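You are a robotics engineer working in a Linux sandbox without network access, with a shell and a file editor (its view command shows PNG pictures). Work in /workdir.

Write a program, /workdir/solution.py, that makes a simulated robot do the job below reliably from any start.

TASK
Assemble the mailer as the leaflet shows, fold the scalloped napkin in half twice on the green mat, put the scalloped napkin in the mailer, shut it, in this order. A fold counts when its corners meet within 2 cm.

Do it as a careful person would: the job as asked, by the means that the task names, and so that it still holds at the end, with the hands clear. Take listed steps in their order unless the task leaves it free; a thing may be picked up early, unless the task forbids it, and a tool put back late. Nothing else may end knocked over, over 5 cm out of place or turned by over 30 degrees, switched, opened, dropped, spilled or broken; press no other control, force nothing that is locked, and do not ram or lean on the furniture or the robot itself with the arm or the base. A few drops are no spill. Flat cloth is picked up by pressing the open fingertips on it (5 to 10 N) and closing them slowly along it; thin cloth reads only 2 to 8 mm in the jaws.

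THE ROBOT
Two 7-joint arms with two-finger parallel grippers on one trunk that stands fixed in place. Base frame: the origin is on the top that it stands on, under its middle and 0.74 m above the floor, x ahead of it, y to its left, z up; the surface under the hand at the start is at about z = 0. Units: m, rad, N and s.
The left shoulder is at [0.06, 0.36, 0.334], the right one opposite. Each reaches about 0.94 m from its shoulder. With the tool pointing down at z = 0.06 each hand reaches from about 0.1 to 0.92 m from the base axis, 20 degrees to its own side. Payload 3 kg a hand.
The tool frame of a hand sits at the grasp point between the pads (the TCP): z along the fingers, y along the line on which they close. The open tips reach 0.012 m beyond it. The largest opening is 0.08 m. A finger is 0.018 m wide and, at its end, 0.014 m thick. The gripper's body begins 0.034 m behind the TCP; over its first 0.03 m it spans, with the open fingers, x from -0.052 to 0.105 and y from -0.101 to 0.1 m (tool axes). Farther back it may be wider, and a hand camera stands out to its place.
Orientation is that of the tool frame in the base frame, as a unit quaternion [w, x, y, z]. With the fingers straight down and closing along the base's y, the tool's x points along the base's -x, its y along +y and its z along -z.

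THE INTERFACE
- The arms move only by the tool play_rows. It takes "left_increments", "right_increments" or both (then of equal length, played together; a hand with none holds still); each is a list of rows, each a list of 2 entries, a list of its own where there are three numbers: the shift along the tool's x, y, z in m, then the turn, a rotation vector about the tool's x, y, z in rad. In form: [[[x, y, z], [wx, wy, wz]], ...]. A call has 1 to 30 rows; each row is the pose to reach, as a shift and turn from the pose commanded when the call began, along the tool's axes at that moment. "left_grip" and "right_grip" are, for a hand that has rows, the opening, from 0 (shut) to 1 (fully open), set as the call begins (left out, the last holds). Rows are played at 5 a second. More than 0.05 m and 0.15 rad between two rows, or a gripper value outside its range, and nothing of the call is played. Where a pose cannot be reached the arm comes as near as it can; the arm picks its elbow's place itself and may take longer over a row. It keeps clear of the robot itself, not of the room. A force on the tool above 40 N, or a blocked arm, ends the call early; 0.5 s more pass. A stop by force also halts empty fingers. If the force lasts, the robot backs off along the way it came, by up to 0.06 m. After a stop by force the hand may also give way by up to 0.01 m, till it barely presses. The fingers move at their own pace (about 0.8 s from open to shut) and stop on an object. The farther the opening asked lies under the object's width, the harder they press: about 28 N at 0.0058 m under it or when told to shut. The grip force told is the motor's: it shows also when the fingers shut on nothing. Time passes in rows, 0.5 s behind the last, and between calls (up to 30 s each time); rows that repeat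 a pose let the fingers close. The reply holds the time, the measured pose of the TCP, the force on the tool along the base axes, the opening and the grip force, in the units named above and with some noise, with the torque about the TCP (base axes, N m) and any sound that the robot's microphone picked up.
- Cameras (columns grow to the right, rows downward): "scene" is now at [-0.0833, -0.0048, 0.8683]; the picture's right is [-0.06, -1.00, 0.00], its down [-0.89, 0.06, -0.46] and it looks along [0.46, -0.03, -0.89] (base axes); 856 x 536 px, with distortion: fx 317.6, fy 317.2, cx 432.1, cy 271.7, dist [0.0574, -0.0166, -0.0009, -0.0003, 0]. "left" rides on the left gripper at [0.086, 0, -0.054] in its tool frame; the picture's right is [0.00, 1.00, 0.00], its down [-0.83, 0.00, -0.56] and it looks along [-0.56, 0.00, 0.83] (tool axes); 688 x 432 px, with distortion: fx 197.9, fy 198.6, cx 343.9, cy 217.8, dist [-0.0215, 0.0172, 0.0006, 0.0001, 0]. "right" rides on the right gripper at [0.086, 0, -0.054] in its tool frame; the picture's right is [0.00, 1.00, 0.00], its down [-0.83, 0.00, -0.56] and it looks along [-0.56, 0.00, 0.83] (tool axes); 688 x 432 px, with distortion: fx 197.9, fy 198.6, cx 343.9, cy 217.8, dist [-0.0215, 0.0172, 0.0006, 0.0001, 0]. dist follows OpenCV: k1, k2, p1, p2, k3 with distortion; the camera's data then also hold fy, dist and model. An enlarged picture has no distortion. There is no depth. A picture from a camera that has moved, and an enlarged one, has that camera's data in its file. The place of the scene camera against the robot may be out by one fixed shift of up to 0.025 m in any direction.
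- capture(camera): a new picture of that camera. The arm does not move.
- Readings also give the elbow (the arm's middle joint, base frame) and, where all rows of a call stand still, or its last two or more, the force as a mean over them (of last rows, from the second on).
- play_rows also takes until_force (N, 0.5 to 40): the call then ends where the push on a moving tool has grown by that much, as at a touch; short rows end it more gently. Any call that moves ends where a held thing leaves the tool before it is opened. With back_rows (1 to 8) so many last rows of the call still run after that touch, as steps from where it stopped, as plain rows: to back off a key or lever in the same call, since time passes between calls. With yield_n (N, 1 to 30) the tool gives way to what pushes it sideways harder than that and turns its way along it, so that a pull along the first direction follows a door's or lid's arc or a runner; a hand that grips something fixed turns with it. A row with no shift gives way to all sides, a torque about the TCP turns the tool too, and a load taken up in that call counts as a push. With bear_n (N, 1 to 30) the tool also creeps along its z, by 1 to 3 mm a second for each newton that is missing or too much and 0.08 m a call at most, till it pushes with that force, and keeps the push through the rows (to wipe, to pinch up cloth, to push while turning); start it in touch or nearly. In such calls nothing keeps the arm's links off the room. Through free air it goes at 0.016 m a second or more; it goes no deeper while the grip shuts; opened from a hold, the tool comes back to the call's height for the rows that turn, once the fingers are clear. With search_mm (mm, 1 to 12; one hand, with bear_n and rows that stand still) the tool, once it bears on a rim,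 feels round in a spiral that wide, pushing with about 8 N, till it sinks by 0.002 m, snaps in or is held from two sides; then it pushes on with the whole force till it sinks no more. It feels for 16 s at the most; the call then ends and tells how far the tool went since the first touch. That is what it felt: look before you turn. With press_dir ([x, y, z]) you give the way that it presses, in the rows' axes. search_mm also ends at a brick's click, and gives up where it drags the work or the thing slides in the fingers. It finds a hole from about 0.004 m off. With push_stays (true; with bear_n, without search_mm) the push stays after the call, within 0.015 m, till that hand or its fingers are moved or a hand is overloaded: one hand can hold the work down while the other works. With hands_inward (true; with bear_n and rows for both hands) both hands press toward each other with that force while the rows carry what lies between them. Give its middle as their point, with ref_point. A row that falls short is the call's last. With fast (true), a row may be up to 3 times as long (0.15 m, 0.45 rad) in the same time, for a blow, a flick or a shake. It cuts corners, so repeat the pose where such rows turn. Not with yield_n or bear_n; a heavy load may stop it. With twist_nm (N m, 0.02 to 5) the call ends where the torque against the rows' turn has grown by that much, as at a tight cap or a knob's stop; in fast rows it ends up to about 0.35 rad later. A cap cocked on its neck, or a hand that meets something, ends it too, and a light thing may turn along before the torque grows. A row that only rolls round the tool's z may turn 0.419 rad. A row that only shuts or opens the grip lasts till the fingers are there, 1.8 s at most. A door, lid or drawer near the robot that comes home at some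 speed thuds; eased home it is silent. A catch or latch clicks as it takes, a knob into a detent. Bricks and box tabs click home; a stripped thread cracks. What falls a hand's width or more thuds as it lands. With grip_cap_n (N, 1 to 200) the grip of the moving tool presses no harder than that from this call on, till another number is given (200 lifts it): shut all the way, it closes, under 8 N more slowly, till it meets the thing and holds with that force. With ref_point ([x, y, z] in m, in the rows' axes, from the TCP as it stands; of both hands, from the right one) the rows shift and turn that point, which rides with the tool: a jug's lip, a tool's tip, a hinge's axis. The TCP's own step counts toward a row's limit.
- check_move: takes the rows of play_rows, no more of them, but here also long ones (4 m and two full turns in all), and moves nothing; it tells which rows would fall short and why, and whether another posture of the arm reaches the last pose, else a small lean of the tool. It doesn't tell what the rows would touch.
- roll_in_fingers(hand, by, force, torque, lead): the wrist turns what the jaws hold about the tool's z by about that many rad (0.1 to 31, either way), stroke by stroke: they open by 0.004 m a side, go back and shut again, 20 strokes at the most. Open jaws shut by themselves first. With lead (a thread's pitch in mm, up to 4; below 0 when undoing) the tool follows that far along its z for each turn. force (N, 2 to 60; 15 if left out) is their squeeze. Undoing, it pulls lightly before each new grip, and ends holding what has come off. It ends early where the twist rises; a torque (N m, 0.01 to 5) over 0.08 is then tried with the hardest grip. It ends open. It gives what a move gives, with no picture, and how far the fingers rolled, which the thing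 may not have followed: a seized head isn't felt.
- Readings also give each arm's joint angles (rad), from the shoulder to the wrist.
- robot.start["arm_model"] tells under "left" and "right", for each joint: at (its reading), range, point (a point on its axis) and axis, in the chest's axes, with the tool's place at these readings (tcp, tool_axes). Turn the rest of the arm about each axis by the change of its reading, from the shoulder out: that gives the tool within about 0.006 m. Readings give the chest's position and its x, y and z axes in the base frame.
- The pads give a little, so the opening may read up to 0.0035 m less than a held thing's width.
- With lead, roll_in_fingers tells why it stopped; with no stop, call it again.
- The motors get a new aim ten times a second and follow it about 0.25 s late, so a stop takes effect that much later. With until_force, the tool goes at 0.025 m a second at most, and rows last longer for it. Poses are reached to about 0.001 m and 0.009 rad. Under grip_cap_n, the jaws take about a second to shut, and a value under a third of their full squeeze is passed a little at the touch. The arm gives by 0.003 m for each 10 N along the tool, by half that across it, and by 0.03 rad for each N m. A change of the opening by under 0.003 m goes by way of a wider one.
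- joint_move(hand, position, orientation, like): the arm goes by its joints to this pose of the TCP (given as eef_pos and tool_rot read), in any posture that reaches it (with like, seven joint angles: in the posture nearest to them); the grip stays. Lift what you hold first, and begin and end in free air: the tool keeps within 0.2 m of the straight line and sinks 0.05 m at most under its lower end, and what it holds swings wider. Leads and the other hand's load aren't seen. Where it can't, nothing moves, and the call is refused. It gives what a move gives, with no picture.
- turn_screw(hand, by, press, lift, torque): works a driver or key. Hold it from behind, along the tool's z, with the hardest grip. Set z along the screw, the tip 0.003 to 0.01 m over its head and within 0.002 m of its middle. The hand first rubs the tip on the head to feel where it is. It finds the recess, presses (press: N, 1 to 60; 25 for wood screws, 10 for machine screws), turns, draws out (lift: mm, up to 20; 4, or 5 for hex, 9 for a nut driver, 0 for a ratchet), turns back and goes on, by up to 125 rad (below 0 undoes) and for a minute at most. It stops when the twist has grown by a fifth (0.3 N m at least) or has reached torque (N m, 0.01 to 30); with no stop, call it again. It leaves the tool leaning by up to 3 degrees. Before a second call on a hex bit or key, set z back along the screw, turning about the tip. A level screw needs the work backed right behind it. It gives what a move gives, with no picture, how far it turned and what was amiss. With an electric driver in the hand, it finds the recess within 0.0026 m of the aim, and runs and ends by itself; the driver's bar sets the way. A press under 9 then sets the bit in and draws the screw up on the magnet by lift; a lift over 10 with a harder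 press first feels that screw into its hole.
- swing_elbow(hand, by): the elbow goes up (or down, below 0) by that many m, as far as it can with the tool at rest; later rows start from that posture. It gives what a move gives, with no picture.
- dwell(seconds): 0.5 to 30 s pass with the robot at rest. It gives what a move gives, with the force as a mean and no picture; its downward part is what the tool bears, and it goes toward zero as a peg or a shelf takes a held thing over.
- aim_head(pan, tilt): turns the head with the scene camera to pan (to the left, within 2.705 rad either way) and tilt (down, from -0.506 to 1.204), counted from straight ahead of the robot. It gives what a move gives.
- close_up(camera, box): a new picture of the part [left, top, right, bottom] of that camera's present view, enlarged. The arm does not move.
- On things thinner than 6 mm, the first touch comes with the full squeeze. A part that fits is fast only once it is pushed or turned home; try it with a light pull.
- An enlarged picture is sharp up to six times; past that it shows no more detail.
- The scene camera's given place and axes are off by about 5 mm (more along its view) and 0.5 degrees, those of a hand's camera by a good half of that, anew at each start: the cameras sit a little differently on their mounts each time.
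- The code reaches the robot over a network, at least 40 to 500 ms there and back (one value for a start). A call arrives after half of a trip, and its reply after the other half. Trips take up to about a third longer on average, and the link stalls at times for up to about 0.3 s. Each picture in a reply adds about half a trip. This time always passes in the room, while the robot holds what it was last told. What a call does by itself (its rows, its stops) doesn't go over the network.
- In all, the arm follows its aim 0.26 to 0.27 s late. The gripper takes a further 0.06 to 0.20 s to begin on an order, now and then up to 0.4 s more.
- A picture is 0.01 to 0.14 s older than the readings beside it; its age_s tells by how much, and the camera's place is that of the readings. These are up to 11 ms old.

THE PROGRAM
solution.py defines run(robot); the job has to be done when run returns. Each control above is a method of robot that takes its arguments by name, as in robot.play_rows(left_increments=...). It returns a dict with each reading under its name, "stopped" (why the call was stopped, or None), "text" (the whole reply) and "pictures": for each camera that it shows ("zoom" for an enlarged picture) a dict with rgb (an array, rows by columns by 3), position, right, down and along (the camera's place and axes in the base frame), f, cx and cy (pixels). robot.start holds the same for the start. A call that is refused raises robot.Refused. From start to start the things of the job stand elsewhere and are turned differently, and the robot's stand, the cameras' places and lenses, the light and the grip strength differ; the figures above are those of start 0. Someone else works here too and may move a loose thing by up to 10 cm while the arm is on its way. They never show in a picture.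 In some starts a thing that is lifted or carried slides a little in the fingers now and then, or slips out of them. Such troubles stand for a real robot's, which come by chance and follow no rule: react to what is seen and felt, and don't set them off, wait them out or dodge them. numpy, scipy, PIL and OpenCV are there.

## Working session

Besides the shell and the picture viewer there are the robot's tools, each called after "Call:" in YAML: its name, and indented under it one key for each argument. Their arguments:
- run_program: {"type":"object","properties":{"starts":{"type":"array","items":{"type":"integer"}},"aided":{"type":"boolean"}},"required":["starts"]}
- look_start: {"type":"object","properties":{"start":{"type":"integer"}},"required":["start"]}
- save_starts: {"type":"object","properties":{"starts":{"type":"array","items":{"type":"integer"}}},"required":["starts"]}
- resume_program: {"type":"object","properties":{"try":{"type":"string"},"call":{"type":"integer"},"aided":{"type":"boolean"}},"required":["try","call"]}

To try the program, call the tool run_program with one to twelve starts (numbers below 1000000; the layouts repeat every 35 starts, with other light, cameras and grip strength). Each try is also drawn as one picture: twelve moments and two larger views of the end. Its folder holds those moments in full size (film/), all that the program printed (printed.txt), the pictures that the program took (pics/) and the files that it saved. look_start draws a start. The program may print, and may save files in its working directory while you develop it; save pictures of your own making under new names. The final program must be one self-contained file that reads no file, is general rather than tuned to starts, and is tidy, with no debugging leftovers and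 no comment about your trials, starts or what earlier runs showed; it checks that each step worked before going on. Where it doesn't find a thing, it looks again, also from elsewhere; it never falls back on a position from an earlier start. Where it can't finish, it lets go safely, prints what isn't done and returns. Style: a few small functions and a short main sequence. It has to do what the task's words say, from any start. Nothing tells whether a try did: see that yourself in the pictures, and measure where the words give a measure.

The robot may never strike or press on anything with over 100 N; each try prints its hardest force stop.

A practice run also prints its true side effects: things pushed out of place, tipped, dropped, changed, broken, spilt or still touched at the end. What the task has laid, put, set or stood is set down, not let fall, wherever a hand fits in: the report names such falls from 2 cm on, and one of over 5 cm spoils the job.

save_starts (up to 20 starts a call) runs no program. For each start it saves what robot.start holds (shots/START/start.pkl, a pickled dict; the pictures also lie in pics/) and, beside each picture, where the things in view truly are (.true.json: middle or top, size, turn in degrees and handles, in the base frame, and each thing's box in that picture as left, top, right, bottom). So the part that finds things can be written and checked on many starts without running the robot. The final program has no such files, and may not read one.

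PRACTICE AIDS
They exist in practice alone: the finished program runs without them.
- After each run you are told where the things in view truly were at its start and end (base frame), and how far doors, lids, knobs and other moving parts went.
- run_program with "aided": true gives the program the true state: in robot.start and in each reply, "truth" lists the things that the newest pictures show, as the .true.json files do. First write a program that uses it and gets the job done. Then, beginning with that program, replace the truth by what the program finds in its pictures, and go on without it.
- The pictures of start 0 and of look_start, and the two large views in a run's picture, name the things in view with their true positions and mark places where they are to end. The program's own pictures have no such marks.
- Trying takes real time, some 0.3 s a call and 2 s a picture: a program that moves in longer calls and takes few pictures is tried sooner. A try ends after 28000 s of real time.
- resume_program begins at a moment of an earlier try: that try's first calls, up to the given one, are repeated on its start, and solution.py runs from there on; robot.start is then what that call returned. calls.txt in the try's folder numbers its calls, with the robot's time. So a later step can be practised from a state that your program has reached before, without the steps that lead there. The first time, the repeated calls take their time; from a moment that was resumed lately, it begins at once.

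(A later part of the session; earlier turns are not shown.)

View /tmp/a.png

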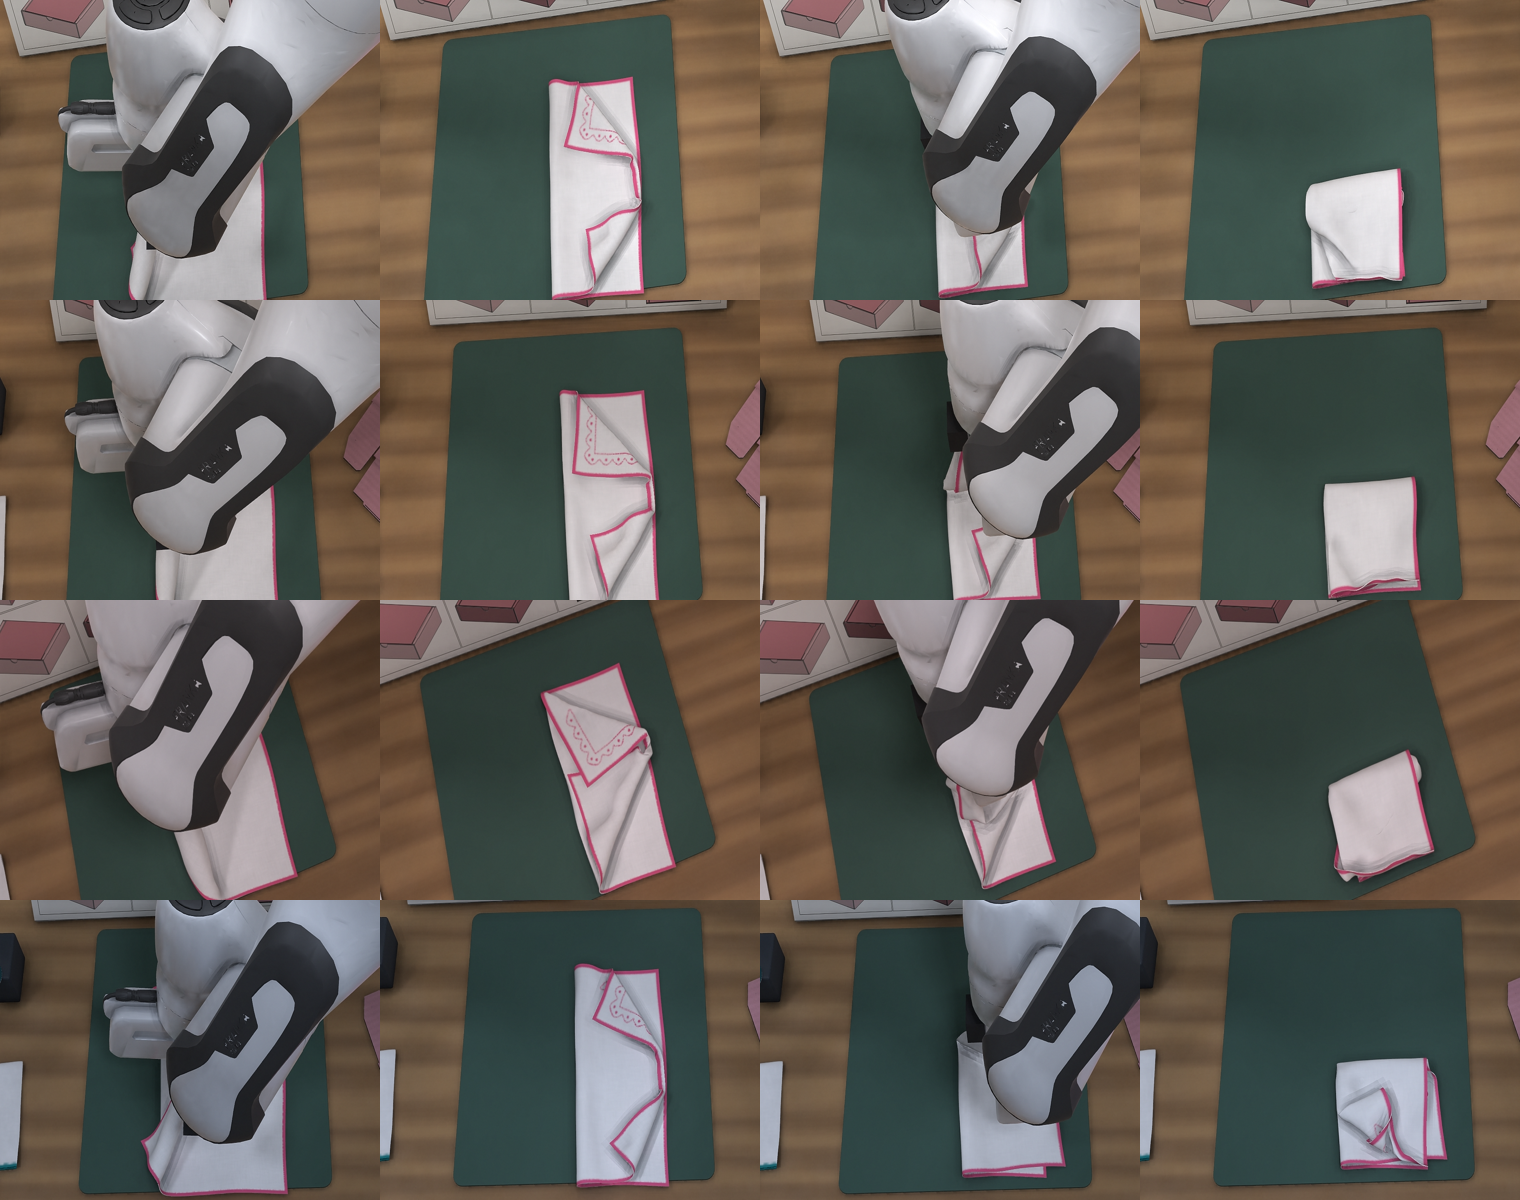

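```bash
cd /workdir; cat src/card.py src/plan.py
```

```text
# ---------------------------------------------------------------- the mailer
# Mailer frame: origin on the table under the middle of the base, x to its right, y to its lid.

WALL_Y = 0.0865       # front and back creases
WALL = 0.0475         # height of the front wall
LID_REACH = 0.2575    # from the back crease to the edge of the tuck


def both_halves(half):
    return half + [(-x, y) for x, y in half[::-1]]


def card_panels():
    """Panel name: parent, a point of its crease, the way it runs from there, flat outline."""
    panels = {
        'base': (None, (0, 0), (1, 0), both_halves([(.098, -.0865), (.098, .0865)])),
        'front': ('base', (0, -.0865), (0, -1), both_halves([(.095, -.0865), (.095, -.134), (.0105, -.134),
                                                            (.0074, -.1266), (.001, -.1235)])[::-1]),
        'back': ('base', (0, .0865), (0, 1), both_halves([(.095, .0865), (.095, .1346)])),
        'lid': ('back', (0, .1346), (0, 1), both_halves([(.087, .1346), (.087, .3043)])),
        'tuck': ('lid', (0, .3043), (0, 1), both_halves([(.082, .3043), (.082, .322), (.079, .333),
                                                        (.071, .341), (.06, .344)]))}
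    ear = [(.095, .0885), (.173, .0895), (.177, .094), (.177, .116), (.152, .128), (.095, .132)]
    sided = {
        'front ear': ('front', .095, [(x, -y) for x, y in ear]),
        'back ear': ('back', .095, ear),
        'outer': ('base', .098, [(.098, -.0865), (.1463, -.0865), (.1463, .0865), (.098, .0865)]),
        'top': ('outer', .1463, [(.1463, -.083), (.153, -.083), (.153, .083), (.1463, .083)]),
        'inner': ('top', .153, [(.153, -.083), (.1985, -.0805), (.1985, -.062), (.2015, -.06), (.2015, -.032),
                                (.1985, -.03), (.1985, .03), (.2015, .032), (.2015, .06), (.1985, .062),
                                (.1985, .0805), (.153, .083)]),
        'wing': ('lid', .087, [(.087, .137), (.095, .141), (.107, .158), (.119, .185), (.1255, .208),
                               (.1255, .283), (.087, .296)])}
    for side in (1, -1):
        for name, (parent, crease, outline) in sided.items():
            panels[name, side] = (parent if parent in panels else (parent, side), (side * crease, 0), (side, 0),
                                  [(side * x, y) for x, y in outline])
    return panels


PANELS = card_panels()


def panel_poses(box, folds):
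    """Where each panel has been taken from its flat place, with the creases at the angles `folds`."""
    poses = {None: box}
    for name, (parent, crease, way, _) in PANELS.items():
        poses[name] = poses[parent] @ spin((way[1], -way[0], 0), folds.get(name, 0), (*crease, CARD / 2))
    return poses


def card_points(box, folds, above=-1.):
    """Points spread over the card, leaving out those lower than `above`."""
    points = []
    for name, pose in panel_poses(box, folds).items():
        if name:
            rim = np.array(PANELS[name][3])
            rim = np.concatenate([np.linspace(a, b, int(np.linalg.norm(b - a) / 0.03) + 1, endpoint=False)
                                  for a, b in zip(rim, np.roll(rim, -1, 0))])
            spread = np.concatenate([rim, (rim[::2] + rim.mean(0)) / 2, [rim.mean(0)]])
            points.append(apply(pose, np.c_[spread, np.full(len(spread), CARD / 2)]))
    points = np.concatenate(points)
    points = points[points[:, 2] > above]
    return points[np.unique(np.round(points / 0.012), axis=0, return_index=True)[1]]


# ---------------------------------------------------------------- reach and clearance

BACK_WALL, SIDE_WALL = 0.38, 0.83     # from the middle of the mat
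MAT = 0.158                           # half its size
CLEAR = 0.03


class Arm:
    """Kinematics of one arm, for many postures at once."""

    def __init__(self, start, hand):
        model, chest = start['arm_model'][hand], vec(*start['chest position'])
        self.side = 1 if hand == 'left' else -1
        self.zero = vec(*model['at'])
        self.low, self.high = np.transpose(model['range'])
        self.points = model['point'] + chest
        self.axes = model['axis'] / np.linalg.norm(model['axis'], axis=1, keepdims=True)
        self.tool = shift(*(model['tcp'] + chest))
        self.tool[:3, :3] = Rotation.from_matrix(np.transpose(model['tool_axes'])).as_matrix()
        self.inward = -self.side * np.sign(self.forward(np.array([[0, 0, 0, 1.5, 0, 1.5, 0]]))[2][5, 0, 1])

    def forward(self, q):
        """Tool poses, and a point and the direction of every joint axis."""
        pose, points, axes = np.tile(np.eye(4), (len(q), 1, 1)), [], []
        for point, axis, angle in zip(self.points, self.axes, (q - self.zero).T):
            points.append(pose[:, :3] @ np.r_[point, 1])
            axes.append(pose[:, :3, :3] @ axis)
            joint = np.tile(np.eye(4), (len(q), 1, 1))
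            joint[:, :3, :3] = Rotation.from_rotvec(np.outer(angle, axis)).as_matrix()
            joint[:, :3, 3] = point - joint[:, :3, :3] @ point
            pose = pose @ joint
        return pose @ self.tool, np.array(points), np.array(axes)

    def solve(self, q, goals, rounds=4, swing=None):
        """Postures near `q` that reach the goals, and by how much they miss them.

        `swing` asks for an elbow that far out of the upright plane through shoulder and wrist.
        """
        low, high = self.low + 0.02, self.high - 0.02
        for left in range(rounds, -1, -1):
            pose, points, axes = self.forward(q)
            turn = Rotation.from_matrix(goals[:, :3, :3] @ pose[:, :3, :3].transpose(0, 2, 1)).as_rotvec()
            error = np.c_[goals[:, :3, 3] - pose[:, :3, 3], 0.3 * turn]
            if not left:
                return q, np.linalg.norm(error, axis=1)
            slope = np.concatenate([np.cross(axes, pose[:, :3, 3] - points), 0.3 * axes], 2).transpose(1, 2, 0)
            eased = (slope * np.clip(np.minimum(q - low, high - q) / 0.3, 0.02, 1)[:, None]).transpose(0, 2, 1)
            inverse = eased @ np.linalg.inv(slope @ eased + 1e-4 * np.eye(6))
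            drift = 0.3 * (np.maximum(0, 0.5 - q + low) - np.maximum(0, 0.5 - high + q))
            if swing is not None:
                out = np.cross(UP, points[5] - points[0]) * self.side
                out /= np.linalg.norm(out, axis=1, keepdims=True)
                lever = (np.cross(axes[:3], points[3] - points[:3]) * out).sum(2).T
                drift[:, :3] += 10 * lever * (swing - ((points[3] - points[0]) * out).sum(1))[:, None]
            step = (inverse @ error[..., None] + (left > 2) * (np.eye(7) - inverse @ slope) @ drift[..., None])[..., 0]
            q = np.clip(q + step / np.maximum(1, abs(step).max(1, keepdims=True) / 0.3), low, high)

    def reach(self, goals, swing=0.):
        """Elbow-up postures for the goals, found afresh."""
        wrist = goals[:, :3, 3] - 0.2 * goals[:, :3, 2] - self.points[0]
        q = np.tile([0, 0.3, 0, 2.2, 0, 0.64, 0], (len(goals), 1))
        q[:, 0] = np.arctan2(wrist[:, 1], wrist[:, 0]) * np.sign(self.axes[0, 2])
        pose, _, axes = self.forward(q)
        roll = np.radians(facing_of(goals) - facing_of(pose)) * np.sign(axes[6, :, 2])
        middle = (self.low[6] + self.high[6]) / 2
        q[:, 6] = (roll - middle + np.pi) % (2 * np.pi) - np.pi + middle
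        return self.solve(np.clip(q, self.low + 0.05, self.high - 0.05), goals, 14, swing)[0]

    def balls(self, q):
        """The arm as balls (x, y, z, radius): 4 column, 4 upper arm, 13 forearm, 15 hand, 2 fingers."""
        pose, p, a = self.forward(q)
        bulge = p[5] + 0.075 * self.inward * a[5]

        def hand(x, y, z):
            return pose[:, :3] @ (x, y, z, 1)
        links = [(p[0] - 0.22 * UP, p[0], .085, 4), (p[1], p[2], .075, 4),
                 (p[3] - .055 * a[3], p[3] + .055 * a[3], .065, 2), (bulge + .4 * (p[3] - p[5]), bulge, .05, 3),
                 (p[3], p[4], .065, 6), (p[5] - .03 * a[5], p[5] + .03 * a[5], .06, 2),
                 (hand(0, 0, -.25), hand(0, 0, -.12), .052, 4), (hand(.085, 0, -.068),) * 2 + (.022, 1),
                 (hand(-.02, -.075, -.061), hand(-.02, .075, -.061), .027, 5),
                 (hand(.01, -.075, -.061), hand(.01, .075, -.061), .027, 5),
                 (hand(0, -.04, 0), hand(0, .04, 0), .012, 2)]
        return np.stack([np.c_[start + t * (end - start), np.full(len(q), radius)]
                         for start, end, radius, count in links for t in np.linspace(0, 1, count)], 1)


def facing_of(poses):
    """Direction of the camera side of hands, as it would be if they stood upright."""
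    x, z = poses[..., :3, 0], poses[..., :3, 2]
    x = x - x[..., 2:] * (z - UP) / (z[..., 2:] - 1)
    return np.degrees(np.arctan2(x[..., 1], x[..., 0]))


def as_balls(points):
    return np.concatenate([points, np.zeros(points.shape[:-1] + (1,))], -1)


def apart(a, b):
    """Least gap between two sets of balls, for each of many cases."""
    centres = a[..., :, None, :3].astype('f4') - b[..., None, :, :3].astype('f4')
    gaps = np.sqrt(np.einsum('...i,...i', centres, centres)) - a[..., :, None, 3] - b[..., None, :, 3]
    return gaps.min((-1, -2), initial=1.)


def room_gap(rig, balls):
    x, y, z, radius = np.moveaxis(balls, -1, 0)
    front, end = rig.leaflet
    leaflet = np.linalg.norm(np.maximum(0, [0.93 * (front + 0.4 * z - x), end - y, z - 0.265]), axis=0) + 0.01
    return (np.min([rig.mat[0] + BACK_WALL - x, y - rig.mat[1] + SIDE_WALL - 0.015, leaflet], 0) - radius).min(-1)


def arm_gap(rig, hand, q):
    """How much an arm in the postures `q` has to spare, and its balls."""
    arm = rig.arms[hand]
    balls = arm.balls(q)
    pole = np.hypot(balls[:, 8:, 0] + 0.05, balls[:, 8:, 1]) - balls[:, 8:, 3] - 0.02
    return np.min([0.4 * np.minimum(q - arm.low, arm.high - q).min(1) - 0.01, apart(balls[:, 19:], balls[:, :5]),
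                   room_gap(rig, balls[:, 8:]), pole.min(1)], 0), balls


def posture(rig, hand):
    return np.array([rig.now[hand + '_joint angles']])


def other(hand):
    return HANDS[hand == 'left']


def raised(arm, q, pose, heights=(0.07, 0.12, 0.18, 0.25, 0.32)):
    """Postures with the hand lifted from `pose` to each of the heights."""
    found = []
    for height in heights:
        q = arm.solve(q, (shift(z=max(0., height - pose[2, 3])) @ pose)[None], 6)[0]
        found.append(q[0])
    return found


def best_route(rig, hand, goal):
    """Postures on the way up, across and down to `goal` that keep clear of things; and the room to spare."""
    arm, start = rig.arms[hand], posture(rig, hand)
    end = arm.reach(goal[None], rig.swing[hand])
    ups, downs = raised(arm, start, rig.aim[hand]), raised(arm, end, goal)
    middles = np.array([(up + down) / 2 for up in ups for down in downs])
    poses = arm.forward(middles)[0]
    detours = [arm.solve(middles, shift(*by) @ poses, 6, rig.swing[hand])[0]
               for by in ((0, 0, .1), (.12, 0, 0), (-.12, 0, 0), (0, .12, 0), (0, -.12, 0))]
    routes = np.array([(start[0], ups[i // len(downs)], middle, downs[i % len(downs)], end[0])
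                       for some in [middles] + detours for i, middle in enumerate(some)])
    card = as_balls(card_points(rig.box, rig.folds, 0.02))
    neighbour = rig.arms[other(hand)].balls(posture(rig, other(hand)))[0]
    spare, tips = np.ones(len(routes)), []
    for leg, count in enumerate((2, 8, 8, 3)):
        for t in np.linspace(0, 1, count + 1)[:-1] + 0.5 / count:
            room, balls = arm_gap(rig, hand, (1 - t) * routes[:, leg] + t * routes[:, leg + 1])
            near = apart(balls[:, 8:] if leg in (1, 2) else balls[:, 8:-12], card) + 0.01
            low = balls[:, -12:, 2].min(1) - 0.02 if leg in (1, 2) else room
            spare = np.min([spare, room, near, low, apart(balls[:, 8:], neighbour) + 0.01], 0)
            tips.append(balls[:, -1, :3])
    effort = np.linalg.norm(np.diff(tips, axis=0), axis=2).sum(0) + 0.2 * (np.arange(len(routes)) >= len(middles))
    best = np.argmin(effort + 30 * np.maximum(0, CLEAR - spare))
    return routes[best, [1, 3] if best < len(middles) else [1, 2, 3]], spare[best]


def travel(rig, hand, goal, grip=None):
    if isinstance(rig, Rehearsal):
        return rig.jump(hand, goal)
    postures, rig.spare = best_route(rig, hand, goal)
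    poses = rig.arms[hand].forward(postures)[0]
    rise = max(0., poses[0, 2, 3] - rig.aim[hand][2, 3])
    if rise > 0.01 or grip is not None and abs(grip - rig.width(hand)) > 0.005:
        rig.go(hand, shift(z=rise) @ rig.aim[hand], grip=grip)
    for pose, q in zip(poses[1:], postures[1:]):
        rig.swing_to(hand, pose, q)
    rig.go(hand, goal, grip=grip)


class Rehearsal(Rig):
    """Stands in for the robot and notes the poses that a step asks for, in the mailer's frame."""

    def __init__(self, folds):
        self.box, self.folds = np.eye(4), dict(folds)
        self.aim, self.moments, self.holder = {}, [], None

    def call(self, control, **arguments):
        pass

    def width(self, hand):
        return 0.

    def heard(self, sound):
        return True

    def jump(self, hand, goal):
        self.aim[hand] = goal
        self.moments.append((hand, goal, True, dict(self.folds)))

    def move(self, paths, folding=(), **_):
        before = dict(self.folds)
        for hand, path in paths.items():
            for part, pose in enumerate(path, 1):
                for name in folding:
                    self.folds[name] = np.interp(part, (0, len(path)), (before.get(name, 0), folding[name]))
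                far, turn = gap(pose, [moment[1] for moment in self.moments if moment[0] == hand][-1])
                if far > 0.04 or turn > 0.3:
                    self.moments.append((hand, pose, False, dict(self.folds)))
            self.aim[hand] = path[-1]


def card_gap(rig, places, folds):
    """How far the card stays from the mat, the room and the right arm's foot, at each of `places`."""
    points = as_balls(card_points(np.eye(4), folds) @ places[:, :3, :3].transpose(0, 2, 1) + places[:, None, :3, 3])
    x, y, z = points[..., 0], points[..., 1], points[..., 2]
    mat = np.maximum(np.maximum(abs(x - rig.mat[0]), abs(y - rig.mat[1])) - MAT, z - 0.01) + CLEAR
    foot = np.maximum(x - 0.15, abs(y + 0.36) - 0.09) + 0.015
    return np.minimum(np.minimum(mat, foot).min(1), room_gap(rig, points) + 0.01)


def step_gap(rig, step, places):
    """How much there is to spare when `step` is done with the mailer at each of `places`."""
    trial = Rehearsal(rig.folds)
    step(trial)
    spare, q, balls = card_gap(rig, places, rig.folds), {}, {}
    for hand, pose, afresh, folds in trial.moments:
        arm, goals = rig.arms[hand], places @ pose
        q[hand], miss = arm.solve(arm.reach(goals, rig.swing[hand]) if afresh else q[hand], goals, 5)
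        room, balls[hand] = arm_gap(rig, hand, q[hand])
        room = np.where(miss > 0.004, -miss, room)
        links = np.concatenate([some[:, 8:21] for some in balls.values()], 1)
        links[..., :3] = (links[..., :3] - places[:, None, :3, 3]) @ places[:, :3, :3]
        spare = np.min([spare, room, apart(links, as_balls(card_points(np.eye(4), folds, 0.1))) + 0.02], 0)
        if len(balls) == 2:
            spare = np.minimum(spare, apart(balls['left'][:, 8:], balls['right']) + 0.015)
    return spare


def slide_gap(rig, grip, path):
    """How much there is to spare while the mailer is taken by `grip` through the places `path`."""
    places = np.array([between(a, b, t) for a, b in zip([rig.box] + path, path) for t in np.linspace(0, 1, 8)])
    trial = Rehearsal(rig.folds)
    take_front_wall(trial, *grip)
    spare = card_gap(rig, places, trial.folds)
    spare = [np.maximum(spare, spare - min(spare[0] - 0.025, 0)).min() + 0.005]
    hand, arm = grip[0], rig.arms[grip[0]]
    q = posture(rig, hand) if grip == rig.holder else arm.reach((rig.box @ trial.held)[None], rig.swing[hand])
    for place in places:
        q, miss = arm.solve(q, (place @ trial.held)[None], 6)
        room, balls = arm_gap(rig, hand, q)
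        spare += [-miss[0] if miss[0] > 0.004 else room[0] + 0.01,
                  apart(balls[0, 8:21], as_balls(card_points(place, trial.folds, 0.1))) + 0.03]
    return min(spare)


def best_place(rig, ways, yaws):
    """Which of the `ways` of doing a step has most room, and where the mailer should stand for it.

    Returns the way, the grip on the front wall that takes the mailer there (None if it may stay) and its path.
    """
    here = [step_gap(rig, way, rig.box[None])[0] for way in ways]
    rig.spare = max(here),
    if max(here) < CLEAR:
        places = np.array([flat(x, rig.mat[1] - y, yaw) for x in np.arange(0.28, 0.56, 0.03)
                           for y in np.arange(0.29, 0.58, 0.03) for yaw in yaws])
        places = places[card_gap(rig, places, rig.folds) > 0.015]
        spare = np.minimum([step_gap(rig, way, places) for way in ways], CLEAR + 0.01)
        worth = spare.max(0) - [np.dot(gap(rig.box, place), (0.02, 0.004)) for place in places]
        grips = sorted([('left', -1), ('right', 1), ('left', 1), ('right', -1)], key=lambda grip: grip != rig.holder)
        for i in np.argsort(-worth)[:12]:
            if spare[:, i].max() < max(here) + 0.006:
                continue
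            middle = between(rig.box, places[i], 0.5)
            for grip in grips:
                for path in [[]] + [[shift(x, y) @ middle] for x, y in ((0, -.06), (.06, -.06), (-.06, -.06), (0, -.12))]:
                    if slide_gap(rig, grip, path + [places[i]]) > 0.022:
                        rig.spare += spare[:, i].max(),
                        return ways[spare[:, i].argmax()], grip, path + [places[i]]
    return ways[np.argmax(here)], None, []


def swept(rig, step):
    """The hand that begins `step`, and the room that it and the card take up till the other hand joins in."""
    trial = Rehearsal(rig.folds)
    step(trial)
    first, balls = trial.moments[0][0], []
    arm = rig.arms[first]
    for hand, pose, afresh, folds in trial.moments:
        if hand != first:
            break
        goal = (rig.box @ pose)[None]
        q = arm.solve(arm.reach(goal, rig.swing[hand]) if afresh else q, goal, 5)[0]
        balls += [arm.balls(q)[0, 8:], as_balls(card_points(rig.box, folds, 0.06))]
        if afresh:
            balls.append(arm.balls(arm.solve(q, shift(z=0.1) @ goal, 5)[0])[0, 8:])
    return first, np.concatenate(balls)


def stand_clear(rig, hand, balls):
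    """Take a hand to a resting place, unless it is well away from `balls` already."""
    arm, y = rig.arms[hand], rig.mat[1]
    if apart(arm.balls(posture(rig, hand))[0, 8:], balls) > 0.05:
        return
    if hand == 'left':
        rests = [tool((x, y + by, z), 150) for x, by, z in ((.33, -.03, .2), (.33, .1, .2), (.38, .28, .3))]
    else:
        rests = [tool((x, max(y - by, -0.62), z), 190) for z in (.3, .42, .54) for by in (.55, .66) for x in (.42, .52, .33)]
    room, arms = arm_gap(rig, hand, arm.reach(np.array(rests), rig.swing[hand]))
    travel(rig, hand, rests[np.argmax(np.min([room + 0.025, apart(arms[:, 8:], balls), 0.065 + 0 * room], 0))])
```

```bash
cd /workdir; cat src/box.py dev/aid.py; cat dev/t.py dev/mk.sh
```

```text
# ---------------------------------------------------------------- assembling the mailer

def sweep(start, end, step=6):
    return np.linspace(start, end, int(abs(end - start) / step) + 2)


def hold_down(rig, hand, touching, newtons=14, opening=0.08):
    let_go(rig)
    travel(rig, hand, shift(z=0.015) @ touching, opening)
    rig.press(hand, touching, newtons)


def hold_side(rig, hand, side, lean=0):
    """Press on a flat side wall; a hand that leans out has its camera outside."""
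    touching = tool((0.185, -0.005, CARD), 0 if lean else 180, lean, 0, (HALF, 0, 0))
    hold_down(rig, hand, rig.box @ mirror(touching, side))


def let_up(rig, hand, height=0.06):
    rig.go(hand, shift(z=0.008) @ rig.aim[hand], speed=0.03)
    rig.go(hand, shift(z=height) @ rig.aim[hand])


def take_front_wall(rig, hand='left', side=-1):
    """Grip the front wall upright near its end on `side`, leaning out of the other hand's way."""
    def at(y, z):
        return shift(y=y) @ spin(ACROSS, 5, (0, -WALL_Y, 0)) @ mirror(tool((0.066, -WALL_Y, z), 0, 15, 0), side)
    if rig.holder == (hand, side):
        return
    let_go(rig)
    early = -0.01 if rig.folds['front'] < 70 else 0
    travel(rig, hand, rig.box @ at(early, 0.065), grip=0.08 if early else 0.05)
    rig.go(hand, rig.box @ at(early, 0.018), speed=0.08)
    if early:
        rig.go(hand, rig.box @ at(0, 0.018), grip=0.06, speed=0.02)
        rig.go(hand, rig.aim[hand], grip=0.03, rest=1)
    rig.set_grip(hand, 0)
    rig.holder, rig.held, rig.folds['front'] = (hand, side), at(0, 0.018), 85


def hold_front_wall(rig, hand, side, newtons=10):
    take_front_wall(rig, hand, side)
    rig.go(hand, shift(z=-0.0004 * newtons) @ rig.box @ rig.held, speed=0.01)


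def let_go(rig):
    if rig.holder:
        hand, rig.holder = rig.holder[0], None
        rig.go(hand, rig.box @ rig.held, speed=0.02)
        rig.folds['front'] = 86 if rig.folds.get(('inner', 1)) or rig.folds.get(('inner', -1)) else 52
        release(rig, hand, 0.08 if rig.folds['front'] < 70 else 0.03)


def release(rig, hand, opening=0.08, back=0.05):
    rig.set_grip(hand, opening)
    rig.go(hand, rig.aim[hand] @ shift(z=-back), speed=0.1)


def slide_box(rig, path):
    places = [between(a, b, t) for a, b in zip([rig.box] + path, path) for t in np.linspace(0, 1, 7)]
    rig.go(rig.holder[0], *[place @ rig.held for place in places], speed=0.08, rate=0.5, rest=1)
    rig.box = path[-1]


def edge_pose(first, second, lean=0., overlap=0.):
    """Open fingers at a flap's edge (frame: y into the flap); each is given as (advance, height)."""
    (y1, z1), (y2, z2) = first, second
    span = 0.08 + THICK
    return (shift(0, (y1 + y2) / 2, (z1 + z2) / 2 + 0.07 * abs(z1 - z2))
            @ spin(UP, np.degrees((y1 - y2) / span))
            @ spin((0, -1, 0), np.degrees((z1 - z2) / span))
            @ tool((0, 0, 0), -90, lean, -90, (-HALF, 0, -overlap)))


def walk_edge_up(rig, hand, edge, load=0.0035, high=0.015):
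    """Get the edge of a flat flap onto the faces of the fingers; returns the edge frame as felt.

    One finger lifts the edge by friction, the other stays on the table and takes it over.
    """
    start = shift(z=-0.0002) @ edge @ edge_pose((-0.004, 0), (-0.008, 0))
    travel(rig, hand, shift(z=0.02) @ start, grip=0.08)
    rig.go(hand, start, speed=0.025, rest=1)
    inward = edge[:3, 1]
    rig.go(hand, start, rest=8, bear_n=4, press_dir=(start[:3, :3].T @ inward).tolist())
    edge = edge @ shift(y=(rig.aim[hand] - start)[:3, 3] @ inward - 0.004)
    for steps in ([((load - 0.0005, 0), (-0.004, 0))],
                  [((load, high), (-0.004, 0))],
                  [((load, high), (0, 0)), ((load, high), (load, 0)), ((load - 0.002, high), (load + 0.0007, 0)),
                   ((-0.002, high), (load + 0.0007, 0))],
                  [((-0.002, 0), (load + 0.0007, 0)), ((load, 0), (load, 0))]):
        rig.go(hand, *[edge @ edge_pose(*step) for step in steps], speed=0.01, rate=0.2, rest=2)
    rig.go(hand, *[edge @ edge_pose((load, high), (load, high), lean, (high - 2 * HALF * sin(lean)) / cos(lean))
                   for lean in (8, 16, 24, 32)], rest=2)
    return edge


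def raise_front_wall(rig):
    hold_down(rig, 'right', rig.box @ tool((0, 0.04, CARD + 0.0533 * sin(5.5)), 180, 5.5, 90), 18)
    edge = walk_edge_up(rig, 'left', rig.box @ flat(0, -WALL_Y - WALL, 0))
    arc = [(WALL * (1 - cos(t)) + 0.0035, 0.012 + WALL * sin(t)) for t in (10, 18, 26, 35, 50, 70, 90)]
    rig.go('left', *[edge @ edge_pose(p, p, 35, 0.007) for p in arc], speed=0.02, rate=0.3, rest=2)
    rig.go('left', shift(*-0.045 * edge[:3, 1]) @ rig.aim['left'], speed=0.04)
    rig.folds['front'] = 48
    let_up(rig, 'right')


def lid_arc(box, start, end):
    """Poses of a hand behind the lid that take it from one slope to another."""
    poses = []
    for slope in sweep(start, end):
        r = LID_REACH - np.interp(slope, (15, 30, 60, 112, 135, 155), (0.004, 0.01, 0.02, 0.03, 0.11, 0.14))
        lean = np.interp(slope, (15, 45, 100, 130, 155), (5, 12, 20, 20, 15))
        poses.append(box @ tool((0, WALL_Y + r * cos(slope), r * sin(slope)), 90, lean, 90, (-HALF, 0, 0)))
    return poses


def raise_back_wall(rig, x=0.07, lean=12, angle=58):
    """Break the back crease by swinging the base up round it."""
    def swung(start, end):
        return [rig.box @ shift(0, 2 * WALL_Y - 0.171 * cos(t) - 0.002 * (1 - sin(t)), 0.171 * sin(t)) @ rig.held
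                for t in sweep(start, end)]
    hold_down(rig, 'right', rig.box @ tool((x, 0.11, CARD), 90, lean, 90, (HALF, 0, 0)), 15, 0)
    take_front_wall(rig)
    rig.go('left', *swung(0, angle), speed=0.08, rest=1)
    rig.call('dwell', seconds=3)
    rig.go('left', *swung(angle, 34), speed=0.1)
    rig.go('right', shift(z=0.008) @ rig.aim['right'], speed=0.03)
    rig.go('right', rig.box @ shift(0.03, 0.03, 0.12) @ np.linalg.inv(rig.box) @ rig.aim['right'])
    rig.go('left', *swung(34, 0), speed=0.1, rest=1, folding={'back': 26})


def crease_back_wall(rig, hand, side, lean, angle=145):
    hold_side(rig, other(hand), side, lean)
    start = rig.folds['back'] - 11
    travel(rig, hand, lid_arc(rig.box, start, start)[0], grip=0.05)
    rig.go(hand, *lid_arc(rig.box, start, angle), speed=0.12, rest=1, folding={'back': angle})
    rig.call('dwell', seconds=4)
    rig.go(hand, *lid_arc(rig.box, angle, 65), speed=0.12, rest=1, folding={'back': 78})
    let_up(rig, other(hand))


def fold_ear(rig, hand, side, end):
    """Fold an ear of the front (`end` -1) or back (1) wall far enough that it stays square."""
    name = 'back ear' if end > 0 else 'front ear'
    wall = panel_poses(np.eye(4), rig.folds)[name.split()[0]]

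    def pusher(t, clear=0.):
        ear = wall @ spin((0, -1, 0), t, (0.095, 0, CARD / 2))
        normal = -ear[:3, 2]
        if end > 0:
            pose, along = tool((0, 0, 0), np.interp(t, (10, 110, 150), (0, -75, -95)), 12, -65), 0.068
        else:
            pose, along = tool((0, 0, 0), 0, 10, 40), 0.05
        corners = [pose[:3, :3] @ (x, y * (THICK + 0.25 * z), -z) for x in (-HALF, HALF) for y in (-1, 1)
                   for z in (0, 0.018)]
        stand_off = CARD / 2 + clear - min(corner @ normal for corner in corners)
        at = apply(ear, (0.095 + np.interp(t, (0, 140), (along, 0.043)), end * (WALL_Y + 0.018), CARD / 2))
        return rig.box @ mirror(shift(*at + stand_off * normal) @ pose, side)
    first, last = rig.folds.get((name, side), 0), 161 if end > 0 else 157
    start = pusher(first - 3, 0.008)
    travel(rig, hand, shift(*0.025 * side * (end > 0) * rig.box[:3, 0]) @ start, grip=0)
    rig.go(hand, start, *[pusher(t) for t in sweep(first, last, 10)], speed=0.06, rest=1)
    rig.call('dwell', seconds=3)
    rig.go(hand, *[pusher(t) for t in sweep(last, 80, 10)], speed=0.08)
    rig.go(hand, shift(*0.02 * side * (end > 0) * rig.box[:3, 0] + 0.05 * UP) @ rig.aim[hand])
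    rig.folds[name, side] = 90


def fold_ears(rig, hand, side):
    hold_front_wall(rig, other(hand), -side)
    fold_ear(rig, hand, side, -1)
    fold_ear(rig, hand, side, 1)


def close_side(rig, hand, side):
    """Stand a side wall up, roll its inner wall over the ears and pinch the tabs home."""
    def pusher(x, z, lean, across):
        """The point of the finger ends that lies `across` from the hand's middle, inward, is at (x, z)."""
        return rig.box @ mirror(tool((x, -0.046, z), -90, lean, 0, (0, across, 0)), side)

    def on_arc(t, opening=0.):
        r = np.interp(t, (7, 40), (0.087, 0.083))
        return pusher(0.098 + r * cos(t), CARD / 2 + r * sin(t), 20, opening / 2 + THICK)

    def on_inner_wall(bend, along):
        x = 0.098 - 0.0067 * sin(bend / 2) - along * sin(bend) + CARD / 2 * cos(bend)
        z = 0.0498 + 0.0067 * cos(bend / 2) + along * cos(bend) + CARD / 2 * sin(bend)
        return pusher(x, z, 20, wide / 2 + THICK)
    holder, wide = other(hand), 0.05
    hold_front_wall(rig, holder, -side)
    held, pressing = rig.box @ rig.held, rig.aim[holder]
    far = 0.098 if rig.folds.get(('inner', -side)) else 0.2
    roll = spin(rig.box[:3, 1], -side * np.degrees(0.048 / (0.2 + far)), apply(rig.box, (-side * far, 0, 0)))
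    travel(rig, hand, shift(*0.035 * side * rig.box[:3, 0] + 0.004 * UP) @ on_arc(7), grip=0)
    rig.go(holder, held, roll @ held, speed=0.04, rate=0.15, rest=1)
    rig.go(hand, on_arc(7), speed=0.04, rest=1)
    rig.go(holder, held, pressing, speed=0.02, rate=0.1, rest=1)
    rig.go(hand, *[on_arc(t) for t in sweep(7, 52)], speed=0.04, rest=1)
    rig.go(hand, *[on_arc(t, wide) for t in sweep(66, 88)], grip=wide, speed=0.04, rest=1)
    rig.go(hand, *[on_inner_wall(t, 0.026 + t / 7000) for t in sweep(10, 70, 10)], speed=0.03, rest=1)
    rig.go(hand, pusher(0.119, 0.038, 20, -wide / 2), speed=0.02)
    rig.go(hand, pusher(0.102, 0.036, 10, -0.018), pusher(0.083, 0.033, 0, 0), grip=0.036, speed=0.02)
    for z in (0.033, 0.018, 0.013, 0.02, 0.016):
        rig.go(hand, pusher(0.088, z, 0, 0), pusher(0.0935, z, 0, 0), speed=0.025)
        rig.set_grip(hand, 0, rest=3)
        home = rig.width(hand) < 0.0115 and click_home(rig, hand)
        rig.go(hand, pusher(0.0935, z, 0, 0), grip=0.027, grip_cap_n=200, rest=2, speed=0.025)
        if home:
            break
    rig.go(hand, pusher(0.0935, 0.075, 0, 0), speed=0.1)
    rig.folds.update({(name, side): 90 for name in ('outer', 'top', 'inner', 'front ear', 'back ear')})
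    rig.folds['back'] = 86


def click_home(rig, hand):
    """With a side wall pinched lightly, draw its inner layer down till the tabs are heard."""
    rig.go(hand, rig.aim[hand], grip=0, grip_cap_n=12, rest=2)
    for _ in range(3):
        if rig.heard('click') or rig.force(hand)[2] > 28:
            break
        rig.go(hand, shift(z=-0.004) @ rig.aim[hand], speed=0.01, rest=1)
    return rig.heard('click')


# ---------------------------------------------------------------- the lid
# Lid frame: origin on its hinge, z along it, y out of its top; its tilt is 0 upright and 90 shut.

LID = 0.1697


def lid_frame(tilt):
    return shift(0, 0.089, 0.0495) @ spin(ACROSS, tilt)


def lid_tilt(rig):
    return rig.folds['back'] + rig.folds['lid'] - 90


def fold_wing(rig, hand, side, lean=45, facing=0, angle=105):
    def gripping(t, back=0.):
        pose = spin(UP, -t, (0.087, 0, 0)) @ tool((0.104, 0, 0.132), facing, lean, 0) @ shift(z=-back)
        return rig.box @ lid_frame(lid_tilt(rig)) @ mirror(pose, side)
    hold_front_wall(rig, other(hand), -side)
    travel(rig, hand, gripping(0, 0.045), grip=0.05)
    rig.go(hand, gripping(0), speed=0.08)
    rig.set_grip(hand, 0)
    rig.go(hand, *[gripping(t) for t in sweep(0, angle, 8)], rest=1, folding={('wing', side): angle})
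    rig.call('dwell', seconds=3)
    rig.go(hand, *[gripping(t) for t in sweep(angle, 60, 8)], folding={('wing', side): 60})
    release(rig, hand, 0.03, 0.045)


def fold_tuck(rig, hand, side, lean=0, facing=0, angle=100):
    def gripping(t, back=0.):
        pose = spin(ACROSS, t, (0, 0, LID)) @ tool((0.03, 0, LID + 0.011), facing, lean, 0) @ shift(z=-back)
        return rig.box @ lid_frame(lid_tilt(rig)) @ mirror(pose, side)
    hold_front_wall(rig, other(hand), -side)
    travel(rig, hand, gripping(0, 0.045), grip=0.06)
    rig.go(hand, gripping(0), speed=0.08)
    rig.set_grip(hand, 0)
    rig.go(hand, *[gripping(t) for t in sweep(0, angle, 8)], rest=1, folding={'tuck': angle})
    rig.call('dwell', seconds=3)
    rig.go(hand, *[gripping(t) for t in sweep(angle, 58, 8)], folding={'tuck': 58})
    release(rig, hand, 0.03, 0.045)


def lower_lid(rig, pitch=55, lean=45, end=78, stay=63):
    """Clamp the wings in with both hands and bring the lid down till the side walls hold them."""
    def clamps(tilt, out=0., sink=0.):
        pose = (shift(0.085 + out, -0.002, 0.135 - sink) @ spin(UP, -6) @ spin(ACROSS, -pitch)
                @ tool((0, 0, 0), 0, lean, 0, (-HALF, 0, 0)))
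        return {hand: rig.box @ lid_frame(tilt) @ mirror(pose, side) for hand, side in zip(HANDS, (-1, 1))}

    def both(stages, **options):
        rig.move({hand: [stage[hand] for stage in stages] for hand in HANDS}, **options)
    let_go(rig)
    start = lid_tilt(rig)
    for hand in HANDS:
        travel(rig, hand, clamps(start, 0.04)[hand], grip=0)
    both([clamps(start, 0.02), clamps(start)], speed=0.02, rest=1, folding={('wing', 1): 90, ('wing', -1): 90})
    both([clamps(t, 0, np.interp(t, (start, start + 5, 45), (0, 0.002, 0.001))) for t in sweep(start, end, 4)],
         speed=0.05, rest=1, folding={'lid': end + 4})
    rig.call('dwell', seconds=5)
    both([clamps(t) for t in sweep(end, stay, 4)], speed=0.05, rest=1, folding={'lid': stay})
    both([clamps(stay, 0.015)], speed=0.02)
    both([clamps(stay, 0.04), clamps(20, 0.04)], speed=0.12)


def tuck_in(rig, hand, side, stop_lean=30, stop_nod=18, lean=21):
    """With the other hand as a stop behind the mailer, curl the tuck in behind the front wall and press the lid shut."""
    def curling(tilt, out=0.):
        pose = tool((0.012, -0.166 - out, -0.018), 180, 32, -90, (0, -0.02, 0), lean)
        return rig.box @ lid_frame(tilt) @ mirror(spin(ACROSS, -90) @ pose, side)

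    def on_lid(z):
        return rig.box @ mirror(tool((0.005, -0.07, z), 180, 0, 0, (HALF, 0.0266, 0), lean), side)
    stop = rig.box @ mirror(tool((0.02, 0.092, 0.029), 90, stop_lean, 0, (-HALF, 0, 0), stop_nod), side)
    travel(rig, other(hand), shift(*0.012 * rig.box[:3, 1]) @ stop, grip=0.04)
    rig.go(other(hand), stop, speed=0.03)
    travel(rig, hand, curling(50, 0.022), grip=0.04)
    rig.go(hand, *[curling(t, 0.022) for t in sweep(50, 68)], speed=0.05, rest=1, folding={'lid': 72})
    rig.go(hand, curling(68), speed=0.03, rest=1, folding={'tuck': 102})
    rig.go(hand, *[curling(t) for t in sweep(68, 80, 3)], speed=0.02, rest=1, folding={'lid': 84})
    rig.go(hand, curling(80, 0.015), on_lid(0.11), speed=0.05)
    rig.go(hand, on_lid(0.06), speed=0.04)
    rig.press(hand, on_lid(0.0511), 8)
    rig.call('dwell', seconds=4)
    let_up(rig, hand)
    rig.go(other(hand), shift(*0.015 * rig.box[:3, 1]) @ stop, speed=0.05)
    rig.folds.update(lid=90, tuck=90)

# ---------------------------------------------------------------- dev aids
np.set_printoptions(precision=4,suppress=True,linewidth=200)
SHORT={'front wall':'F','back wall':'B','left front ear':'lfe','right front ear':'rfe','left back ear':'lbe','right back ear':'rbe','left outer wall':'lo','left wall top':'lt','left inner wall':'li','right outer wall':'ro','right wall top':'rt','right inner wall':'ri','lid':'lid','left lid wing':'lw','right lid wing':'rw','tuck flap':'tk'}
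class Dev(Rig):
    verbose=True; spare=None; box=None
    def __init__(s,robot):
        s.T={}; s.n=0; s.shown={}; s.note(robot.start); Rig.__init__(s,robot); s.cams=dict(robot.start.get('pictures') or {})
    def note(s,r):
        for t in r.get('truth') or []: s.T[t['name']]=t
        s.fresh={t['name'] for t in r.get('truth') or []}
    def call(s,name,**k):
        s.n+=1; r=Rig.call(s,name,**k); s.note(r)
        s.cams.update(r.get('pictures') or {})
        if 'left_elbow' in r and not globals().get('MOCK'):
            import json
            open('joints.jsonl','a').write(json.dumps({k:v for k,v in r.items() if k.startswith(('left_','right_','clock'))})+'\n')
        extra=[l for l in r.get('text','').split('\n') if l and not l.startswith(('clock','left_','right_','chest','head','stops so far',*(['heard'] if globals().get('MOCK') else []),'picture','left joints','right joints'))]
        if name=='joint_move': print('#%d %.0fs jm %s dq %.2f'%(s.n,s.now['clock'],k['hand'][0],abs(posture(s,k['hand'])[0]-k['like']).max()),' | '.join(extra)[:200])
        if name in('play_rows','dwell') and (s.verbose or extra):
            import sys
            f=sys._getframe(1)
            while f.f_code.co_name in('play','move','go','set_grip','press','call'): f=f.f_back
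            s.show('%s:%d'%(f.f_code.co_name[:9],f.f_lineno-f.f_code.co_firstlineno),[h for h in HANDS if np.linalg.norm(s.force(h))>1.5 or h+'_grip' in k])
            if extra: print('     !!',' | '.join(extra)[:260])
        return r
    def angle(s,k): return s.T.get('mailer '+{v:k for k,v in SHORT.items()}[k],{'now':0})['now']
    def show(s,tag='',hands=()):
        out=''; m=s.T.get('mailer')
        if m:
            cur={'M':(*np.round(np.array(m['centre'])*1000).astype(int).tolist(),int(m['yaw']),m.get('tilt'))}
            cur.update({v:int(round(s.T['mailer '+k]['now'])) for k,v in SHORT.items() if 'mailer '+k in s.T})
            for k in('mailer left lid wing','mailer right lid wing','mailer lid'):
                if k in s.fresh and s.folds.get('tuck'):
                    z=s.T[k]['centre'][2]-.0495; d=0 if k=='mailer lid' else .019*sin(s.T[k]['now']); l=.085 if k=='mailer lid' else .082
                    cur['tilt']=round(np.degrees(np.arccos(np.clip(z/np.hypot(l,d),-1,1))-np.arctan2(d,l)))
            for k,v in cur.items():
                if (s.shown.get(k)!=v if k=='M' else abs(s.shown.get(k,0)-v)>1): out+=' %s=%s'%(k,str(v).replace(' ','')); s.shown[k]=v
        print('#%d %.0fs %s%s'%(s.n,s.now['clock'],tag,out),*['%s%s w%.0f'%(h[0].upper(),str(np.round(s.force(h)).astype(int).tolist()).replace(' ',''),1000*s.width(h)) for h in hands])
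    def free(s,*hands,z=0.03):
        s.move({h:[shift(z=z)@s.aim[h]] for h in hands},rest=2,speed=0.08)
        for h in hands: s.aim[h]=s.pose(h)
    def snap(s,c='scene'): return s.call('capture',camera=c)['pictures'][c]
    def zoom(s,p,size=0.5,c='scene'):
        cam=s.cams.get(c) or s.snap(c)
        P=vec(*p)-cam['position']; z=P@cam['along']; u=(cam['cx']+cam['f']*(P@cam['right'])/z,cam['cy']+cam['f']*(P@cam['down'])/z); w=size/2*cam['f']/z
        H,W=cam['rgb'].shape[:2]
        return s.call('close_up',camera=c,box=[int(x) for x in (max(0,u[0]-w),max(0,u[1]-w*.7),min(W,u[0]+w),min(H,u[1]+w*.7))])['pictures']['zoom']
    def setup(s,box=None,folds=None):
        s.arms={h:Arm(s.robot.start if 'arm_model' in s.robot.start else START0,h) for h in HANDS}
        if 'green mat' not in s.T or 'mailer leaflet' not in s.T: s.snap()
        s.mat=vec(*s.T.get('green mat',{'top':(.37,.18)})['top'][:2]); l=s.T.get('mailer leaflet',{'centre':[s.mat[0]+.265,s.mat[1]-.02]})['centre']; s.leaflet=(l[0]-.097,l[1]-.215)
        s.folds=dict(folds or {}); s.box=box
        if box is None or not globals().get('MOCK'): s.truth()
    def holding(s,hand,side):
        s.holder=hand,side; s.held=spin(ACROSS,5,(0,-WALL_Y,0))@mirror(tool((0.066,-WALL_Y,0.018),0,15,0),side)
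        if not globals().get('MOCK'): b=s.pose(hand)@np.linalg.inv(s.held); print('grip box',b[:3,3],heading(b[:,0])%360)
    def need(s,**k):
        if globals().get('MOCK'): return
        s.zoom(s.box[:3,3]+UP*.08,.5); s.show('check')
        for n,(a,b) in k.items():
            if not a<=s.angle(n)<=b: raise SystemExit('%s=%s'%(n,s.angle(n)))
    def truth(s,look=False):
        if globals().get('MOCK') and s.box is not None: return
        if look: s.snap()
        m=s.T['mailer']; s.box=flat(m['centre'][0],m['centre'][1],m['yaw'])
    def park(s,*hands):
        for h in hands or HANDS:
            P=parked(s,h)
            if gap(P,s.aim[h])[0]>.005: travel(s,h,P)
    def do(s,step,yaws,*variants):
        ways=[functools.partial(lambda v,r:step(r,*v),v) for v in variants]
        way,h,path=best_place(s,ways,range(yaws[0],yaws[1]+1,10)); print('==',step.__name__,way.args[0],'spare',np.array(s.spare),h,[(np.round(t[:2,3],2).tolist(),round(heading(t[:,0])%360)) for t in path])
        if h is not None:
            if h!=s.holder: let_go(s); s.truth()
            def sliding(t): take_front_wall(t,*h); slide_box(t,[np.linalg.inv(s.box)@p for p in path])
            balls=[swept(s,sliding)[1]]+[as_balls(card_points(between(a,b,t),s.folds,.06)) for a,b in zip([s.box]+path,path) for t in(.33,.67,1)]
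            stand_clear(s,other(h[0]),np.concatenate(balls)); take_front_wall(s,*h); slide_box(s,path)
        t=Rehearsal(s.folds); way(t)
        if t.holder!=s.holder or not t.holder:
            let_go(s); s.truth(); first,balls=swept(s,way); stand_clear(s,other(first),balls)
        way(s)
        if not globals().get('MOCK') and s.folds.get(('inner',1)): s.folds.update({n:s.angle(k) for n,k in(('back','B'),('lid','lid')) if s.angle(k)})
def parked(rig,hand):
    return tool((0.33,rig.mat[1]+0.05,0.2),150) if hand=='left' else tool((0.42,max(rig.mat[1]-0.6,-0.45),0.34),190)
import functools
_travel=travel
def travel(rig,hand,goal,grip=None):
    _travel(rig,hand,goal,grip)
    if not isinstance(rig,Rehearsal) and rig.spare<0.015: print('     route spare %s %.3f'%(hand,rig.spare),goal[:3,3])
START0={'arm_model': {'left': {'at': [0.21607, -0.05044, 0.10263, 2.11569, 0.00576, 1.076, 0.31625], 'range': [[-2.86234, 2.86234], [-1.72788, 1.72788], [-2.86234, 2.86234], [0.10472, 3.03687], [-2.86234, 2.86234], [-0.57596, 3.12414], [-3.64774, 2.07694]], 'point': [[0.06, 0.36, 0.0], [0.06, 0.36, 0.0], [0.0445, 0.3634, 0.3156], [0.1227, 0.3376, 0.3198], [0.481, 0.22, 0.2101], [0.481, 0.22, 0.2101], [0.5647, 0.1927, 0.1031]], 'axis': [[0.0, 0.0, -1.0], [0.2143, 0.9768, 0.0], [0.0492, -0.0108, -0.9987], [0.3132, 0.9497, 0.0052], [-0.8366, 0.2733, 0.4748], [0.3106, 0.9506, 0.0001], [-0.0001, -0.0001, 1.0]], 'slides': [False, False, False, False, False, False, False], 'tcp': [0.5647, 0.1927, 0.0031], 'tool_axes': [[-1.0, -0.0004, -0.0001], [-0.0004, 1.0, 0.0001], [0.0001, 0.0001, -1.0]]}, 'right': {'at': [0.08412, -0.47927, 0.14434, 2.53457, 0.07522, 1.08333, 0.17663], 'range': [[-2.86234, 2.86234], [-1.72788, 1.72788], [-2.86234, 2.86234], [0.10472, 3.03687], [-2.86234, 2.86234],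 [-0.57596, 3.12414], [-3.64774, 2.07694]], 'point': [[0.06, -0.36, 0.0], [0.06, -0.36, 0.0], [-0.0852, -0.3722, 0.2804], [-0.014, -0.3543, 0.3181], [0.3568, -0.2817, 0.2109], [0.3568, -0.2817, 0.2109], [0.4434, -0.2662, 0.1039]], 'axis': [[0.0, 0.0, 1.0], [-0.084, 0.9965, 0.0], [-0.4594, -0.0387, 0.8874], [-0.2103, 0.9754, -0.0663], [0.8697, 0.1556, -0.4685], [-0.1761, 0.9844, 0.0], [-0.0001, 0.0, -1.0]], 'slides': [False, False, False, False, False, False, False], 'tcp': [0.4434, -0.2662, 0.0039], 'tool_axes': [[-1.0, -0.0004, 0.0001], [-0.0004, 1.0, 0.0], [-0.0001, 0.0, -1.0]]}}, 'chest position': [0.0, -0.0001, 0.334]}

def guarded(f):
    def g(robot):
        try: f(robot)
        except Failed as e: print('FAILED',e)
    return g
"""t.py start... : run solution.py on the mock"""
import sys,io,contextlib; sys.path[:0]=['/workdir','/workdir/dev']
import solution,mock
for st in sys.argv[1:]:
    r=mock.Mock(int(st)); solution.MOCK=r
    o=io.StringIO()
    try:
        with contextlib.redirect_stdout(o): solution.run(r)
    finally: print(*[l for l in o.getvalue().split('\n') if l and l[0]!='#'],sep='\n')
    print(st,r.mat[:2],'%.0fs %d calls'%(r.t,r.calls),*['%s %s %s;'%p for p in r.problems()])
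#!/bin/bash
# usage: mk.sh file...  -> solution.py = core + steps + aid + files
cd /workdir; cat src/core.py src/card.py src/plan.py src/box.py dev/aid.py "$@" > solution.py
```

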